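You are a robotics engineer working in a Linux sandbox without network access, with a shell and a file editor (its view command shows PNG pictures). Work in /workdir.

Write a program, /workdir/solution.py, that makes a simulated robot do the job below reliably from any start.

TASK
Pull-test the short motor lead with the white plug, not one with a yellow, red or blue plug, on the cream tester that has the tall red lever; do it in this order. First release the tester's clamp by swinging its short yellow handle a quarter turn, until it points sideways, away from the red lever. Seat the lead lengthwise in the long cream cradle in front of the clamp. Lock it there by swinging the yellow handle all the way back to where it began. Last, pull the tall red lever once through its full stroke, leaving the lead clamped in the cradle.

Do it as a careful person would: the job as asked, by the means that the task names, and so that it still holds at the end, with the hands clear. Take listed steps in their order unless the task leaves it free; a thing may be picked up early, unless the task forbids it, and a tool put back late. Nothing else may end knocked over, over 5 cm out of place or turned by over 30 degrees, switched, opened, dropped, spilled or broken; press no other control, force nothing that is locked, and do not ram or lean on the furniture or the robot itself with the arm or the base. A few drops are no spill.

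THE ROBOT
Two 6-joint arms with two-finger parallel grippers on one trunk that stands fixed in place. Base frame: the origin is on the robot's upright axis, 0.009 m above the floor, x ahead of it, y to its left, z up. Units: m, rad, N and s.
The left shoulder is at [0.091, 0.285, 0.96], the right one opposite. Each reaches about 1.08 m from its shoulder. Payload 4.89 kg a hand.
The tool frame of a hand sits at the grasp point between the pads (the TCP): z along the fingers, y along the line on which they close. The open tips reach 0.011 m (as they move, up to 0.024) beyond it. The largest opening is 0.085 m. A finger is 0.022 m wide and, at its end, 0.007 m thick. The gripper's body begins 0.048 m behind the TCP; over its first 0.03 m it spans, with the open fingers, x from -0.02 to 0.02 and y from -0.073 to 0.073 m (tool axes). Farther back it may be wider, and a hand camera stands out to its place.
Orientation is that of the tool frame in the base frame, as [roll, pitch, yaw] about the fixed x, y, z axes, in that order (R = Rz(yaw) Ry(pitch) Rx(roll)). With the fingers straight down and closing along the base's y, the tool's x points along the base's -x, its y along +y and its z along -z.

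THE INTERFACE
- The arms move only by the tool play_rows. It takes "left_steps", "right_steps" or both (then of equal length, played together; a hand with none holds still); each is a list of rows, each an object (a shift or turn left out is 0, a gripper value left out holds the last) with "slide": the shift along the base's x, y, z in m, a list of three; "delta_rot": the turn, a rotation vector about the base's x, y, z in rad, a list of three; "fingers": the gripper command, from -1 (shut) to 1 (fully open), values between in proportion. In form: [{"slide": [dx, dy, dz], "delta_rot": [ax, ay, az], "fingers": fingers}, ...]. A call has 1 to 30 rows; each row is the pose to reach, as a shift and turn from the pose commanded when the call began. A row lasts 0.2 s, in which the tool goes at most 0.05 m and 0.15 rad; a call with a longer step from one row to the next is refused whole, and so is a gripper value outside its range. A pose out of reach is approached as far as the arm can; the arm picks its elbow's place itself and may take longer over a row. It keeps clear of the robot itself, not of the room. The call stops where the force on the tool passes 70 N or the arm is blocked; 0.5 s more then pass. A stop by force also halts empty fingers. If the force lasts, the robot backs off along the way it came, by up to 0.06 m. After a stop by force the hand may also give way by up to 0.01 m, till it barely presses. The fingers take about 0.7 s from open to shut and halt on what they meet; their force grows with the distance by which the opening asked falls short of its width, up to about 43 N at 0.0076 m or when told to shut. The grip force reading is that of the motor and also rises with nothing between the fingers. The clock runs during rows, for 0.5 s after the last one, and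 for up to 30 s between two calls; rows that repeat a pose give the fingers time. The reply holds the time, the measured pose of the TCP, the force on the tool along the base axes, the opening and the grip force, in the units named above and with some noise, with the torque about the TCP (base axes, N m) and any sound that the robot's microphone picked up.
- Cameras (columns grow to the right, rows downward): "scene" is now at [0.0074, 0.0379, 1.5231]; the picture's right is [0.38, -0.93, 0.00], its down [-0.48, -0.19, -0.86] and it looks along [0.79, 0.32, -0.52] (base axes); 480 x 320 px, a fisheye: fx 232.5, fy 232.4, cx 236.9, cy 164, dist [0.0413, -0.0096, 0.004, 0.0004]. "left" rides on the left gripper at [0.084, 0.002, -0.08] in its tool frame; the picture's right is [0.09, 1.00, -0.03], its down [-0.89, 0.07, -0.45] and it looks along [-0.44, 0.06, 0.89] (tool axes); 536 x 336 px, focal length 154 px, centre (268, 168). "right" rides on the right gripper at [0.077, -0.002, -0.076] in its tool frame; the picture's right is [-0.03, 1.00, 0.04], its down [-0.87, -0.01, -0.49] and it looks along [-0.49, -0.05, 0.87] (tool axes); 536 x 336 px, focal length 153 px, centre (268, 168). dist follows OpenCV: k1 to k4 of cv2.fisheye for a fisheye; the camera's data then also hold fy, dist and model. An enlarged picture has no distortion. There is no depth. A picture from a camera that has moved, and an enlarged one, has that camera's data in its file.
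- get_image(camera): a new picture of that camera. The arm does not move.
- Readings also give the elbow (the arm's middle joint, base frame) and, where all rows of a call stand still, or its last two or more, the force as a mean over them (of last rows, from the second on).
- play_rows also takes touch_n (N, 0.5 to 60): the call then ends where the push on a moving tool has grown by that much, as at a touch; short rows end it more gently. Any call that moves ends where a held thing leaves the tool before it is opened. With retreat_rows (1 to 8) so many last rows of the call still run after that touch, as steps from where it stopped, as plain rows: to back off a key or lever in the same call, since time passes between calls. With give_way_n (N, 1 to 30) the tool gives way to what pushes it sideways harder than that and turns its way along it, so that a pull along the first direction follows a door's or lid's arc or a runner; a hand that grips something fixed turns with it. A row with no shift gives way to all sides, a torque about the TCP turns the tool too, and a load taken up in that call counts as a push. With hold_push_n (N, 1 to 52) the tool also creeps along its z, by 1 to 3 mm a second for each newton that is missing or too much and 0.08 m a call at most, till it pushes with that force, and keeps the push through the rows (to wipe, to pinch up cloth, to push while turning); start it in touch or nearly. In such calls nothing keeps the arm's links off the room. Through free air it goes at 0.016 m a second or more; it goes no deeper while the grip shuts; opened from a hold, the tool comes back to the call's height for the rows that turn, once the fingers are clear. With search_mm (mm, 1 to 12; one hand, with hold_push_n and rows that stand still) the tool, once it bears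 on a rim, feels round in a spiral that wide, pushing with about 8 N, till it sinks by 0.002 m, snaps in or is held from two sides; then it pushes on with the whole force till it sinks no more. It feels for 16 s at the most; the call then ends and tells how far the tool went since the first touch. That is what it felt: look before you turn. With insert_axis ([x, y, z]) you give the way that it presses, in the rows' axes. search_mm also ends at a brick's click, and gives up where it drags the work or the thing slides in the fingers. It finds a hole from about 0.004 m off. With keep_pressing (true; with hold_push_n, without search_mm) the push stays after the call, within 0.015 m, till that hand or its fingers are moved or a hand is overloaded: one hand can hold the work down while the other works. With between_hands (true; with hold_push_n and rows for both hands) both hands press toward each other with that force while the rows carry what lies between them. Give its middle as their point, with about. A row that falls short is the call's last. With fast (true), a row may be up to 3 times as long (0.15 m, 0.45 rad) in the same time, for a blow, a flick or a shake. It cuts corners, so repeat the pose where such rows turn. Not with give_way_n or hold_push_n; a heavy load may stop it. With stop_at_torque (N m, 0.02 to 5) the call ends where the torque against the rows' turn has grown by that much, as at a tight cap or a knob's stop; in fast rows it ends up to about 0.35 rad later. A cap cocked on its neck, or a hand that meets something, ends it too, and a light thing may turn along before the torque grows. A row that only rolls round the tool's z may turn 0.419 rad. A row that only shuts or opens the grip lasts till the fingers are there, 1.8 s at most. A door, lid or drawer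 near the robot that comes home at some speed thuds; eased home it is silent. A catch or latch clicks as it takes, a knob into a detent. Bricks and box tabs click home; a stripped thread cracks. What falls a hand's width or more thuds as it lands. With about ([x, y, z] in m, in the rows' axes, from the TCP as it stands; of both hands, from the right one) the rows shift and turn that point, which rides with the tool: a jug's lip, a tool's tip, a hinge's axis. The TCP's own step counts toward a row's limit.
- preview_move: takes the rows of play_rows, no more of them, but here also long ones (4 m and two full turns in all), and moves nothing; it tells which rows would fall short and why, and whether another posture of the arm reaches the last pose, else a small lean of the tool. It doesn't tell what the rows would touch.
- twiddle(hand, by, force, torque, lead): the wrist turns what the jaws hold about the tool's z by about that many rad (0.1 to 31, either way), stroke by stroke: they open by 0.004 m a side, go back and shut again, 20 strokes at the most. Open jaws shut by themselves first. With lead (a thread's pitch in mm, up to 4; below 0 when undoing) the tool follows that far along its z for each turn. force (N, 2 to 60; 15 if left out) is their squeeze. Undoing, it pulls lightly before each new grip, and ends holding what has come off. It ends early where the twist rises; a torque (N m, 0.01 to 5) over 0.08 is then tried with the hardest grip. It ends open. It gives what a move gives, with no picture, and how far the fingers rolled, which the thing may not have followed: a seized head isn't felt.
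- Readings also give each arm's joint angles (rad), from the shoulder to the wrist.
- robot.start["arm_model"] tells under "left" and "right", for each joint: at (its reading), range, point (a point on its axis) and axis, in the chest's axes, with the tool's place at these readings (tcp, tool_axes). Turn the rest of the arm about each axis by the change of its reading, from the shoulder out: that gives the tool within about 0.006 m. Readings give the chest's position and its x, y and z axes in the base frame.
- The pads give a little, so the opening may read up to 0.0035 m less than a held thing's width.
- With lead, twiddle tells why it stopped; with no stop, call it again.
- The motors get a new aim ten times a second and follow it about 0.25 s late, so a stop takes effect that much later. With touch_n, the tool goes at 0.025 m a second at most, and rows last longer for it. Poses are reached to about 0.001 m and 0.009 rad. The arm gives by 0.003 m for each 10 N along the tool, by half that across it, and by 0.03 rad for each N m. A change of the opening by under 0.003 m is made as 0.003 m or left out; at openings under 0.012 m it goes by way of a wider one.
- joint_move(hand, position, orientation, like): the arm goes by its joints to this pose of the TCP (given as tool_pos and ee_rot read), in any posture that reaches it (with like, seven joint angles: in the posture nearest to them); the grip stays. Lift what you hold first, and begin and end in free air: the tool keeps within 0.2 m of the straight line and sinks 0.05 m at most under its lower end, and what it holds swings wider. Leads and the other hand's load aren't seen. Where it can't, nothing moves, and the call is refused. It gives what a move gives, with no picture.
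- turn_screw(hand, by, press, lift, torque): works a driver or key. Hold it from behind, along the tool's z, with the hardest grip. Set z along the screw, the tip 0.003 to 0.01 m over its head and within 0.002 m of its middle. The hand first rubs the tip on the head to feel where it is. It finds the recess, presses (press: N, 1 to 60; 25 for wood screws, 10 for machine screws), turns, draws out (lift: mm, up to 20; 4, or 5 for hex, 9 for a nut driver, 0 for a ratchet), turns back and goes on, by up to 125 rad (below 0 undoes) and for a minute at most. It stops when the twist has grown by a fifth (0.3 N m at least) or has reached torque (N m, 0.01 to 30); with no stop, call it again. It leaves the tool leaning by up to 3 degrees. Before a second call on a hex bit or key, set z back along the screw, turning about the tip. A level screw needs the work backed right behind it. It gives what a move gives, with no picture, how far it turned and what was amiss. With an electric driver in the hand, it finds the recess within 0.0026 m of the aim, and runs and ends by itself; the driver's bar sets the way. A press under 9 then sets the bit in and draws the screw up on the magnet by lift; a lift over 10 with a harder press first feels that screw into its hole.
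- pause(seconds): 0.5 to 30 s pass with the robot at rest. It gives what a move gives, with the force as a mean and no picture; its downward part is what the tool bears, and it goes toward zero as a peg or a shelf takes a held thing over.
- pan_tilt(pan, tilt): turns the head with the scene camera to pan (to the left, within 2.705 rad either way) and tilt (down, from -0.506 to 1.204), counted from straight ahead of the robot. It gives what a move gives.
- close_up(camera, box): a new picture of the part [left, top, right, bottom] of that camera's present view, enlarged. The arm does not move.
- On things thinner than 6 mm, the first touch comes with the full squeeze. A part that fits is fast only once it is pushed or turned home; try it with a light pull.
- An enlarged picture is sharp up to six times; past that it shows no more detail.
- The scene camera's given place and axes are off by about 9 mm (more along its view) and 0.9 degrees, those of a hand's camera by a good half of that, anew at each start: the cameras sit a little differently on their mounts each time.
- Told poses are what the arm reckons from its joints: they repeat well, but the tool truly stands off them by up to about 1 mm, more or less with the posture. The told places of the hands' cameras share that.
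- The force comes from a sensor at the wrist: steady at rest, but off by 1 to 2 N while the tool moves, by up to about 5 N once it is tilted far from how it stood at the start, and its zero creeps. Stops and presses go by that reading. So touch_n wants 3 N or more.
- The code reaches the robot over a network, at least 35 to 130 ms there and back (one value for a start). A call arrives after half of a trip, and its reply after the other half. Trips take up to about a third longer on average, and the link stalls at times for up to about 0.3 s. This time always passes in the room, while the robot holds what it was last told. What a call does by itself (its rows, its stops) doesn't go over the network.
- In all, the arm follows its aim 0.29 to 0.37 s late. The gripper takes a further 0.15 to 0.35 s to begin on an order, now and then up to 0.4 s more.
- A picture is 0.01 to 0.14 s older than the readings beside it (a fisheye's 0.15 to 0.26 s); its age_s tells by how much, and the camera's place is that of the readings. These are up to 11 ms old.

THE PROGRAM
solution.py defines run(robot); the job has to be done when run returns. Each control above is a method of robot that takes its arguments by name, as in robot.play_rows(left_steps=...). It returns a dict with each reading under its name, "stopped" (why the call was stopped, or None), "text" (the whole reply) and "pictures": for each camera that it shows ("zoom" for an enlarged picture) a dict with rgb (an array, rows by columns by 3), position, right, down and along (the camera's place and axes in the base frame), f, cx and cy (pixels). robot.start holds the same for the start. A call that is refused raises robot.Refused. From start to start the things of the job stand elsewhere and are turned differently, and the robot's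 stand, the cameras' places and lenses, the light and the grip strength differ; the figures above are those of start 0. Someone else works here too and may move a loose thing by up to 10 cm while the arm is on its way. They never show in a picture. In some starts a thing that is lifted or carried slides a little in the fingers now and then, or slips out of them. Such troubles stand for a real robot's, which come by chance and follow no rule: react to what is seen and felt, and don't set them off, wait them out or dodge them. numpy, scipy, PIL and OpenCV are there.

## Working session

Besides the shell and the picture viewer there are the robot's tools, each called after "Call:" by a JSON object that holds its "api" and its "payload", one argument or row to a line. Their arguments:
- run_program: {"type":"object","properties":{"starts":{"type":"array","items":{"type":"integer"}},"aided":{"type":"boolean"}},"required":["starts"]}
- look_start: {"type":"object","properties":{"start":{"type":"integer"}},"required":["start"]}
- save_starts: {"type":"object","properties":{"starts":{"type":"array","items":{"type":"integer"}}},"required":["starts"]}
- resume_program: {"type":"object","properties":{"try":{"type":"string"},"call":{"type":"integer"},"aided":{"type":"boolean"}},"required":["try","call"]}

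Start 0 reads:
clock: 0.0
left_tool_pos: [0.5701, 0.3993, 1.1633]
left_ee_rot: [-3.138, 0.0, -3.138]
left_ft_force: [0.0, 0.0, 0.0]
left_torque: [0.0, 0.0, 0.0]
left_width: 0.0851
left_finger_force: 0.0
left_joint angles: [-0.225, 0.003, 0.0, 1.515, 1.517, 1.569, -0.223]
left_elbow: [0.0632, 0.4131, 1.3851]
right_tool_pos: [0.5448, -0.133, 1.1458]
right_ee_rot: [3.141, 0.002, 3.14]
right_ft_force: [0.0, 0.0, 0.0]
right_torque: [0.0, 0.0, 0.0]
right_width: 0.0851
right_finger_force: 0.1
right_joint angles: [0.293, 0.129, 0.0, 1.426, 1.555, 1.571, 0.295]
right_elbow: [0.111, -0.397, 1.3812]
chest position: [0.0, -0.0001, 0.96]
chest axes: [[1.0, 0.0002, 0.0], [-0.0002, 1.0, 0.0], [0.0, 0.0, 1.0]]
head pan, tilt: [0.386, 0.545]
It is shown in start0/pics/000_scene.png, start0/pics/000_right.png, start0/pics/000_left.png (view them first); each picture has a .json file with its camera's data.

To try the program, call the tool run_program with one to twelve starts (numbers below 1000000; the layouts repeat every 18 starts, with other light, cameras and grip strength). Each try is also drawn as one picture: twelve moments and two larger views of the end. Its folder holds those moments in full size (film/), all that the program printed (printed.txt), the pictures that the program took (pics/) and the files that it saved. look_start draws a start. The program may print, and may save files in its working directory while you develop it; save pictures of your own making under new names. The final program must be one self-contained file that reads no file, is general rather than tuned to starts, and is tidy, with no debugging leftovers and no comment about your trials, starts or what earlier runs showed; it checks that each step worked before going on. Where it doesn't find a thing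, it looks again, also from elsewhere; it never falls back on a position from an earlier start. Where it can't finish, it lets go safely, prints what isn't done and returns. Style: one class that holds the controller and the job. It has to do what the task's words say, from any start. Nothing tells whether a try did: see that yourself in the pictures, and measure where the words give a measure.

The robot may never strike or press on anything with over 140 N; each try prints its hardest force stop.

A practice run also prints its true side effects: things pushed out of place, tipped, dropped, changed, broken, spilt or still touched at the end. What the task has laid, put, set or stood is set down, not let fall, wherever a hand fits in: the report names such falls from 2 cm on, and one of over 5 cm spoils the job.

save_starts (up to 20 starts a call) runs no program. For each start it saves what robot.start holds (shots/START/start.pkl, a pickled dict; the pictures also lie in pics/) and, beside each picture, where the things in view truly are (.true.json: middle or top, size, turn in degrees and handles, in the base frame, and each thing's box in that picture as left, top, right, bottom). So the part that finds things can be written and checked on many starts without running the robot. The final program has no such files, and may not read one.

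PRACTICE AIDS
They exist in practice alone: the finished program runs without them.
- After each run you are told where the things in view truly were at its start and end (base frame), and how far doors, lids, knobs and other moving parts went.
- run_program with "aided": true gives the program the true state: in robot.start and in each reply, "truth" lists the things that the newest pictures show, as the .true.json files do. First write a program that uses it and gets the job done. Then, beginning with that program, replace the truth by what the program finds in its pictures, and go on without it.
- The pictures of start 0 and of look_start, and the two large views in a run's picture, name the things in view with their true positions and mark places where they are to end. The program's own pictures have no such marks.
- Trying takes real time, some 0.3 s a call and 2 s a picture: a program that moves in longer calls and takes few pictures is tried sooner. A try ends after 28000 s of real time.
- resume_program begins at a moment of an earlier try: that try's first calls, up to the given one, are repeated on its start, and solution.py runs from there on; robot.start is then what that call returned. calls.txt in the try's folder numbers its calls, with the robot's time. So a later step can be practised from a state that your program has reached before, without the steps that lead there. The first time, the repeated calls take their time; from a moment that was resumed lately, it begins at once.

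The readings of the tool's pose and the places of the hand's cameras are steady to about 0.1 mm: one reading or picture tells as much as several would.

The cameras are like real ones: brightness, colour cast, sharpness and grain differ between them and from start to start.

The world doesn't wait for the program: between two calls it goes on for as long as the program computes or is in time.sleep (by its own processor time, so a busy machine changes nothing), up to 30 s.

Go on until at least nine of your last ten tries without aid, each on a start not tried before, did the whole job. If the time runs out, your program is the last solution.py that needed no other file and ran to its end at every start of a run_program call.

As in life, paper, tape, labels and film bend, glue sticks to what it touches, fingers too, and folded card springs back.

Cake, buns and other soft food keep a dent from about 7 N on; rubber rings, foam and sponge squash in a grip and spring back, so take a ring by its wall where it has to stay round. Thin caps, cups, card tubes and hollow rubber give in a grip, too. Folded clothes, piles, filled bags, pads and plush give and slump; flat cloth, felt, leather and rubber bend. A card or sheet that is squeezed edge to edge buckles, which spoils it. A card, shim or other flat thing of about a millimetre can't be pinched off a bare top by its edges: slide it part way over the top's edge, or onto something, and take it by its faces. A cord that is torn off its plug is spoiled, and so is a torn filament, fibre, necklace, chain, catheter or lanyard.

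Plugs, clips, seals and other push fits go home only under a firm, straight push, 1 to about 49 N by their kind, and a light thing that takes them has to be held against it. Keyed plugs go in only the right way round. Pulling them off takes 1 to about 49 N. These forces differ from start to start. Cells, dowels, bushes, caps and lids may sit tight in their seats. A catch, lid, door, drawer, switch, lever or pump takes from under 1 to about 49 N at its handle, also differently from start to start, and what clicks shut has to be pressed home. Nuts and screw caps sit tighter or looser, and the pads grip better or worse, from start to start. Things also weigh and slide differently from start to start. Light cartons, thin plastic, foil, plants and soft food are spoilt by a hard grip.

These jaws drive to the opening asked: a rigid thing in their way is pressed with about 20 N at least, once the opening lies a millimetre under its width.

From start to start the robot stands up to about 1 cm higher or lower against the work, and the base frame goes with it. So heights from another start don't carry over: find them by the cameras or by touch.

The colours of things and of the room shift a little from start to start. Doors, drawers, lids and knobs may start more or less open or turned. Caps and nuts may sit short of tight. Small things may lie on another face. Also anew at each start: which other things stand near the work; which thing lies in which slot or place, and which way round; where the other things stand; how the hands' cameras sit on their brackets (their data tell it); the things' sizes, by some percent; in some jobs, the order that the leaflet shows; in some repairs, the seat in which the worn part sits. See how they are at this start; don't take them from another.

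```bash
cd /workdir && ls -laR . | head -50 && for f in start0/pics/*.json; do echo $f; cat $f; echo; done; nproc; free -g; python3 -c "import cv2, scipy, numpy; print(cv2.__version__, scipy.__version__, numpy.__version__)"
```

```text
.:
total 16
drwxr-xr-x  4 agent agent 4096 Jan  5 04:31 .
drwxr-xr-x 22 root  root  4096 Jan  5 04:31 ..
drwxr-xr-x  2 agent agent 4096 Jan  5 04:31 pics
drwxr-xr-x  3 agent agent 4096 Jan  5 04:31 start0

./pics:
total 8
drwxr-xr-x 2 agent agent 4096 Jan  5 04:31 .
drwxr-xr-x 4 agent agent 4096 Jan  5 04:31 ..

./start0:
total 12
drwxr-xr-x 3 agent agent 4096 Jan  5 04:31 .
drwxr-xr-x 4 agent agent 4096 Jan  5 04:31 ..
drwxr-xr-x 2 agent agent 4096 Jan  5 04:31 pics

./start0/pics:
total 900
drwxr-xr-x 2 agent agent   4096 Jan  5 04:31 .
drwxr-xr-x 3 agent agent   4096 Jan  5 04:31 ..
-rw-r--r-- 1 agent agent    197 Jan  1  1970 000_left.json
-rw-r--r-- 1 agent agent 305865 Jan  1  1970 000_left.png
-rw-r--r-- 1 agent agent    199 Jan  1  1970 000_right.json
-rw-r--r-- 1 agent agent 298457 Jan  1  1970 000_right.png
-rw-r--r-- 1 agent agent    272 Jan  1  1970 000_scene.json
-rw-r--r-- 1 agent agent 294593 Jan  1  1970 000_scene.png
start0/pics/000_left.json
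{"position": [0.4861, 0.4009, 1.2431], "right": [-0.0912, 0.9956, 0.0215], "down": [0.8924, 0.0722, 0.4454], "along": [0.4419, 0.0598, -0.895], "f": 154.0, "cx": 268.0, "cy": 168.0, "age_s": 0.038}
start0/pics/000_right.json
{"position": [0.4691, -0.1359, 1.2211], "right": [0.0287, 0.9989, -0.0374], "down": [0.8728, -0.0068, 0.488], "along": [0.4872, -0.0466, -0.872], "f": 153.1, "cx": 268.0, "cy": 168.0, "age_s": 0.037}
start0/pics/000_scene.json
{"position": [0.0074, 0.0379, 1.5231], "right": [0.3764, -0.9265, 0.0], "down": [-0.4796, -0.1949, -0.8556], "along": [0.7927, 0.322, -0.5177], "f": 232.5, "cx": 236.9, "cy": 164.0, "fy": 232.4, "dist": [0.0413, -0.0096, 0.004, 0.0004], "model": "fisheye", "age_s": 0.196}
2
               total        used        free      shared  buff/cache   available
Mem:               3           0           3           0           0           3
Swap:              0           0           0
4.12.0 1.16.1 2.3.5
```

View /workdir/start0/pics/000_scene.png

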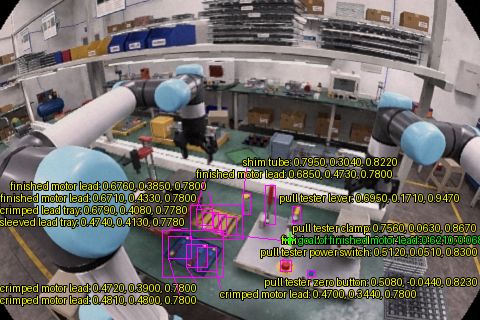

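View /workdir/start0/pics/000_right.png

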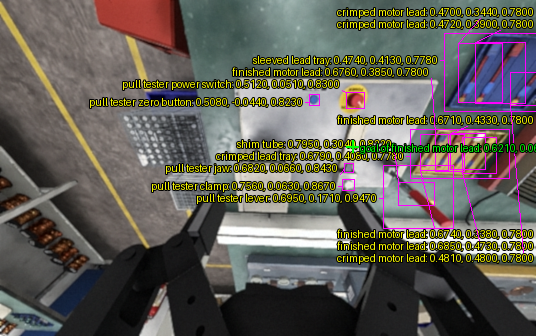

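View /workdir/start0/pics/000_left.png

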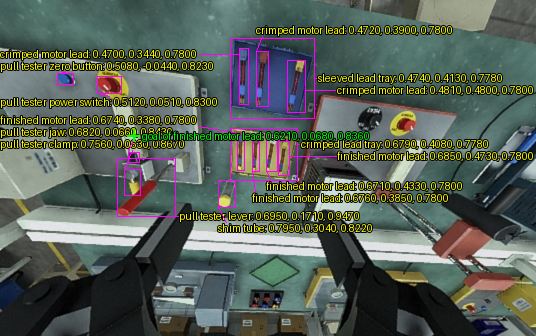

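Call:
{"api": "save_starts", "payload": {
  "starts": [0,1,2,3,4,5,6,7]
}}

```text
shots/0: start.pkl, pics/000_scene.true.json, pics/000_right.true.json, pics/000_left.true.json
shots/1: start.pkl, pics/000_scene.true.json, pics/000_right.true.json, pics/000_left.true.json
shots/2: start.pkl, pics/000_scene.true.json, pics/000_right.true.json, pics/000_left.true.json
shots/3: start.pkl, pics/000_scene.true.json, pics/000_right.true.json, pics/000_left.true.json
shots/4: start.pkl, pics/000_scene.true.json, pics/000_right.true.json, pics/000_left.true.json
shots/5: start.pkl, pics/000_scene.true.json, pics/000_right.true.json, pics/000_left.true.json
shots/6: start.pkl, pics/000_scene.true.json, pics/000_right.true.json, pics/000_left.true.json
shots/7: start.pkl, pics/000_scene.true.json, pics/000_right.true.json, pics/000_left.true.json
```

```bash
cd /workdir && ls shots/0 shots/0/pics && cat shots/0/pics/000_left.true.json; echo; python3 -c "
import pickle
d=pickle.load(open('shots/0/start.pkl','rb'))
for k,v in d.items():
    if k!='pictures': print(k,':',v)
for k,v in d['pictures'].items():
    print(k,{a:(b if a!='rgb' else b.shape) for a,b in v.items()})
"
```

```text
shots/0:
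pics
start.pkl

shots/0/pics:
000_left.json
000_left.png
000_left.true.json
000_right.json
000_right.png
000_right.true.json
000_scene.json
000_scene.png
000_scene.true.json
{"time_s": 0.0, "things": [{"name": "pull tester clamp", "centre": [0.756, 0.063, 0.867], "handles": [[0.77, 0.062, 0.867]], "moves": "turns", "axis": [0.0, 0.0, 1.0], "pivot": [0.721, 0.064, 0.867], "now": 90.0, "shut_open": [0.0, 90.0], "box": [124, 169, 140, 195]}, {"name": "finished motor lead", "centre": [0.671, 0.433, 0.78], "size": [0.018, 0.118, 0.011], "yaw": -95.0, "tilt": 0, "foot_top_z": [0.775, 0.786], "box": [266, 136, 277, 171]}, {"name": "pull tester cradle", "top": [0.621, 0.068, 0.836], "size": [0.024, 0.132], "yaw": -92.0}, {"name": "pull tester lever", "centre": [0.695, 0.171, 0.947], "handles": [[0.698, 0.17, 0.98]], "moves": "turns", "axis": [-0.04, -1.0, 0.0], "pivot": [0.685, 0.171, 0.851], "now": -0.0, "shut_open": [0.0, 60.0], "box": [117, 158, 175, 216]}, {"name": "pull tester zero button", "centre": [0.508, -0.044, 0.823], "handles": [[0.508, -0.044, 0.828]], "moves": "slides", "axis": [0.0, 0.0, -1.0], "now": -0.0, "shut_open": [0.0, 0.004], "box": [57, 73, 73, 84]}, {"name": "pull tester power switch", "centre": [0.512, 0.051, 0.83], "handles": [[0.512, 0.051, 0.832]], "moves": "turns", "axis": [0.0, 0.0, -1.0], "pivot": [0.512, 0.051, 0.816], "now": 0.0, "shut_open": [0.0, 90.0], "box": [97, 76, 121, 93]}, {"name": "pull tester jaw", "centre": [0.682, 0.066, 0.843], "moves": "turns", "axis": [-0.04, -1.0, 0.0], "pivot": [0.694, 0.065, 0.844], "now": 92.0, "shut_open": [0.0, 94.0], "box": [128, 152, 139, 162]}, {"name": "finished motor lead", "centre": [0.676, 0.385, 0.78], "size": [0.018, 0.118, 0.011], "yaw": -91.0, "tilt": 0, "foot_top_z": [0.775, 0.786], "box": [252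, 135, 259, 171]}, {"name": "finished motor lead", "centre": [0.674, 0.338, 0.78], "size": [0.018, 0.118, 0.011], "yaw": -92.0, "tilt": 0, "foot_top_z": [0.775, 0.786], "box": [237, 133, 244, 170]}, {"name": "sleeved lead tray", "centre": [0.474, 0.413, 0.778], "size": [0.192, 0.147, 0.014], "yaw": -94.0, "tilt": 0, "foot_top_z": [0.771, 0.785], "box": [230, 38, 314, 118]}, {"name": "crimped motor lead", "centre": [0.472, 0.39, 0.78], "size": [0.018, 0.118, 0.011], "yaw": -95.0, "tilt": 0, "foot_top_z": [0.775, 0.786], "box": [256, 51, 268, 106]}, {"name": "finished motor lead", "centre": [0.685, 0.473, 0.78], "size": [0.018, 0.118, 0.011], "yaw": -92.0, "tilt": 0, "foot_top_z": [0.775, 0.786], "box": [278, 141, 289, 175]}, {"name": "crimped lead tray", "centre": [0.679, 0.408, 0.778], "size": [0.192, 0.147, 0.014], "yaw": -94.0, "tilt": 0, "foot_top_z": [0.771, 0.785], "box": [230, 128, 297, 180]}, {"name": "crimped motor lead", "centre": [0.47, 0.344, 0.78], "size": [0.018, 0.118, 0.011], "yaw": -92.0, "tilt": 0, "foot_top_z": [0.775, 0.786], "box": [239, 48, 248, 104]}, {"name": "crimped motor lead", "centre": [0.481, 0.48, 0.78], "size": [0.018, 0.118, 0.011], "yaw": -95.0, "tilt": 0, "foot_top_z": [0.775, 0.786], "box": [287, 60, 305, 112]}, {"name": "shim tube", "centre": [0.795, 0.304, 0.822], "size": [0.034, 0.033, 0.102], "yaw": 100.0, "tilt": 0, "foot_top_z": [0.771, 0.873], "box": [218, 180, 235, 207]}]}
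stopped : None
text : clock: 0.0
left_tool_pos: [0.5701, 0.3993, 1.1633]
left_ee_rot: [-3.138, 0.0, -3.138]
left_ft_force: [0.0, 0.0, 0.0]
left_torque: [0.0, 0.0, 0.0]
left_width: 0.0851
left_finger_force: 0.0
left_joint angles: [-0.225, 0.003, 0.0, 1.515, 1.517, 1.569, -0.223]
left_elbow: [0.0632, 0.4131, 1.3851]
right_tool_pos: [0.5448, -0.133, 1.1458]
right_ee_rot: [3.141, 0.002, 3.14]
right_ft_force: [0.0, 0.0, 0.0]
right_torque: [0.0, 0.0, 0.0]
right_width: 0.0851
right_finger_force: 0.1
right_joint angles: [0.293, 0.129, 0.0, 1.426, 1.555, 1.571, 0.295]
right_elbow: [0.111, -0.397, 1.3812]
chest position: [0.0, -0.0001, 0.96]
chest axes: [[1.0, 0.0002, 0.0], [-0.0002, 1.0, 0.0], [0.0, 0.0, 1.0]]
head pan, tilt: [0.386, 0.545]
clock : 0.0
left_tool_pos : [0.5701, 0.3993, 1.1633]
left_ee_rot : [-3.138, 0.0, -3.138]
left_ft_force : [0.0, 0.0, 0.0]
left_torque : [0.0, 0.0, 0.0]
left_width : 0.0851
left_finger_force : 0.0
left_joint angles : [-0.225, 0.003, 0.0, 1.515, 1.517, 1.569, -0.223]
left_elbow : [0.0632, 0.4131, 1.3851]
right_tool_pos : [0.5448, -0.133, 1.1458]
right_ee_rot : [3.141, 0.002, 3.14]
right_ft_force : [0.0, 0.0, 0.0]
right_torque : [0.0, 0.0, 0.0]
right_width : 0.0851
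right_finger_force : 0.1
right_joint angles : [0.293, 0.129, 0.0, 1.426, 1.555, 1.571, 0.295]
right_elbow : [0.111, -0.397, 1.3812]
chest position : [0.0, -0.0001, 0.96]
chest axes : [[1.0, 0.0002, 0.0], [-0.0002, 1.0, 0.0], [0.0, 0.0, 1.0]]
head pan, tilt : [0.386, 0.545]
arm_model : {'left': {'at': [-0.22585, 0.00314, 0.0, 1.5146, 1.51634, 1.56835, -0.22305], 'range': [[-2.96706, 2.96706], [-1.65806, 1.95477], [0.0, 0.0], [0.03491, 2.86234], [-1.15192, 4.76475], [-2.96706, 2.96706], [-3.05433, 3.05433]], 'point': [[0.06, 0.42, 0.0], [0.0909, 0.2855, 0.0], [0.0909, 0.2855, 0.0], [0.0629, 0.4135, 0.425], [0.4444, 0.5012, 0.4458], [0.4728, 0.3774, 0.4458], [0.5702, 0.3995, 0.3457]], 'axis': [[0.0, 0.0, -1.0], [-0.224, 0.9746, 0.0], [0.0, 0.0, 0.0], [-0.224, 0.9746, 0.0], [0.224, -0.9746, 0.0], [0.9746, 0.224, -0.0014], [0.0008, 0.0027, 1.0]], 'slides': [False, False, False, False, False, False, False], 'tcp': [0.5701, 0.3991, 0.2036], 'tool_axes': [[-1.0, -0.0028, 0.0008], [-0.0029, 1.0, -0.0027], [-0.0008, -0.0027, -1.0]]}, 'right': {'at': [0.29391, 0.12968, 0.0, 1.42524, 1.55579, 1.57045, 0.29531], 'range': [[-2.96706, 2.96706], [-1.65806, 1.95477], [0.0, 0.0], [0.03491, 2.86234], [-1.15192, 4.76475], [-2.96706, 2.96706], [-3.05433, 3.05433]], 'point': [[0.06, -0.42, 0.0], [0.02, -0.2879, 0.0], [0.02, -0.2879, 0.0], [0.1106, -0.3974, 0.4214], [0.4857, -0.2838, 0.4277], [0.4489, -0.1623, 0.4277], [0.5447, -0.1332, 0.3278]], 'axis': [[0.0, 0.0, 1.0], [-0.2898, 0.9571, 0.0], [0.0, 0.0, 0.0], [-0.2898, 0.9571, 0.0], [0.2898, -0.9571, 0.0], [-0.9571, -0.2898, -0.001], [0.0009, 0.0006, -1.0]], 'slides': [False, False, False, False, False, False, False], 'tcp': [0.5448, -0.1331, 0.1858], 'tool_axes': [[-1.0, 0.0012, -0.0009], [0.0012, 1.0, 0.0006], [0.0009, 0.0006, -1.0]]}}
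scene {'position': array([0.0074, 0.0379, 1.5231]), 'right': array([ 0.3764, -0.9265,  0.    ]), 'down': array([-0.4796, -0.1949, -0.8556]), 'along': array([ 0.7927,  0.322 , -0.5177]), 'f': 232.5, 'cx': 236.9, 'cy': 164.0, 'fy': 232.4, 'dist': array([ 0.0413, -0.0096,  0.004 ,  0.0004]), 'model': 'fisheye', 'age_s': 0.196, 'rgb': (320, 480, 3)}
right {'position': array([ 0.4691, -0.1359,  1.2211]), 'right': array([ 0.0287,  0.9989, -0.0374]), 'down': array([ 0.8728, -0.0068,  0.488 ]), 'along': array([ 0.4872, -0.0466, -0.872 ]), 'f': 153.1, 'cx': 268.0, 'cy': 168.0, 'age_s': 0.037, 'rgb': (336, 536, 3)}
left {'position': array([0.4861, 0.4009, 1.2431]), 'right': array([-0.0912,  0.9956,  0.0215]), 'down': array([0.8924, 0.0722, 0.4454]), 'along': array([ 0.4419,  0.0598, -0.895 ]), 'f': 154.0, 'cx': 268.0, 'cy': 168.0, 'age_s': 0.038, 'rgb': (336, 536, 3)}
```

Call:
{"api": "save_starts", "payload": {
  "starts": [8,9,10,11,12,13,14,15,16,17]
}}

```text
shots/8: start.pkl, pics/000_scene.true.json, pics/000_right.true.json, pics/000_left.true.json
shots/9: start.pkl, pics/000_scene.true.json, pics/000_right.true.json, pics/000_left.true.json
shots/10: start.pkl, pics/000_scene.true.json, pics/000_right.true.json, pics/000_left.true.json
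shots/11: start.pkl, pics/000_scene.true.json, pics/000_right.true.json, pics/000_left.true.json
shots/12: start.pkl, pics/000_scene.true.json, pics/000_right.true.json, pics/000_left.true.json
shots/13: start.pkl, pics/000_scene.true.json, pics/000_right.true.json, pics/000_left.true.json
shots/14: start.pkl, pics/000_scene.true.json, pics/000_right.true.json, pics/000_left.true.json
shots/15: start.pkl, pics/000_scene.true.json, pics/000_right.true.json, pics/000_left.true.json
shots/16: start.pkl, pics/000_scene.true.json, pics/000_right.true.json, pics/000_left.true.json
shots/17: start.pkl, pics/000_scene.true.json, pics/000_right.true.json, pics/000_left.true.json
```

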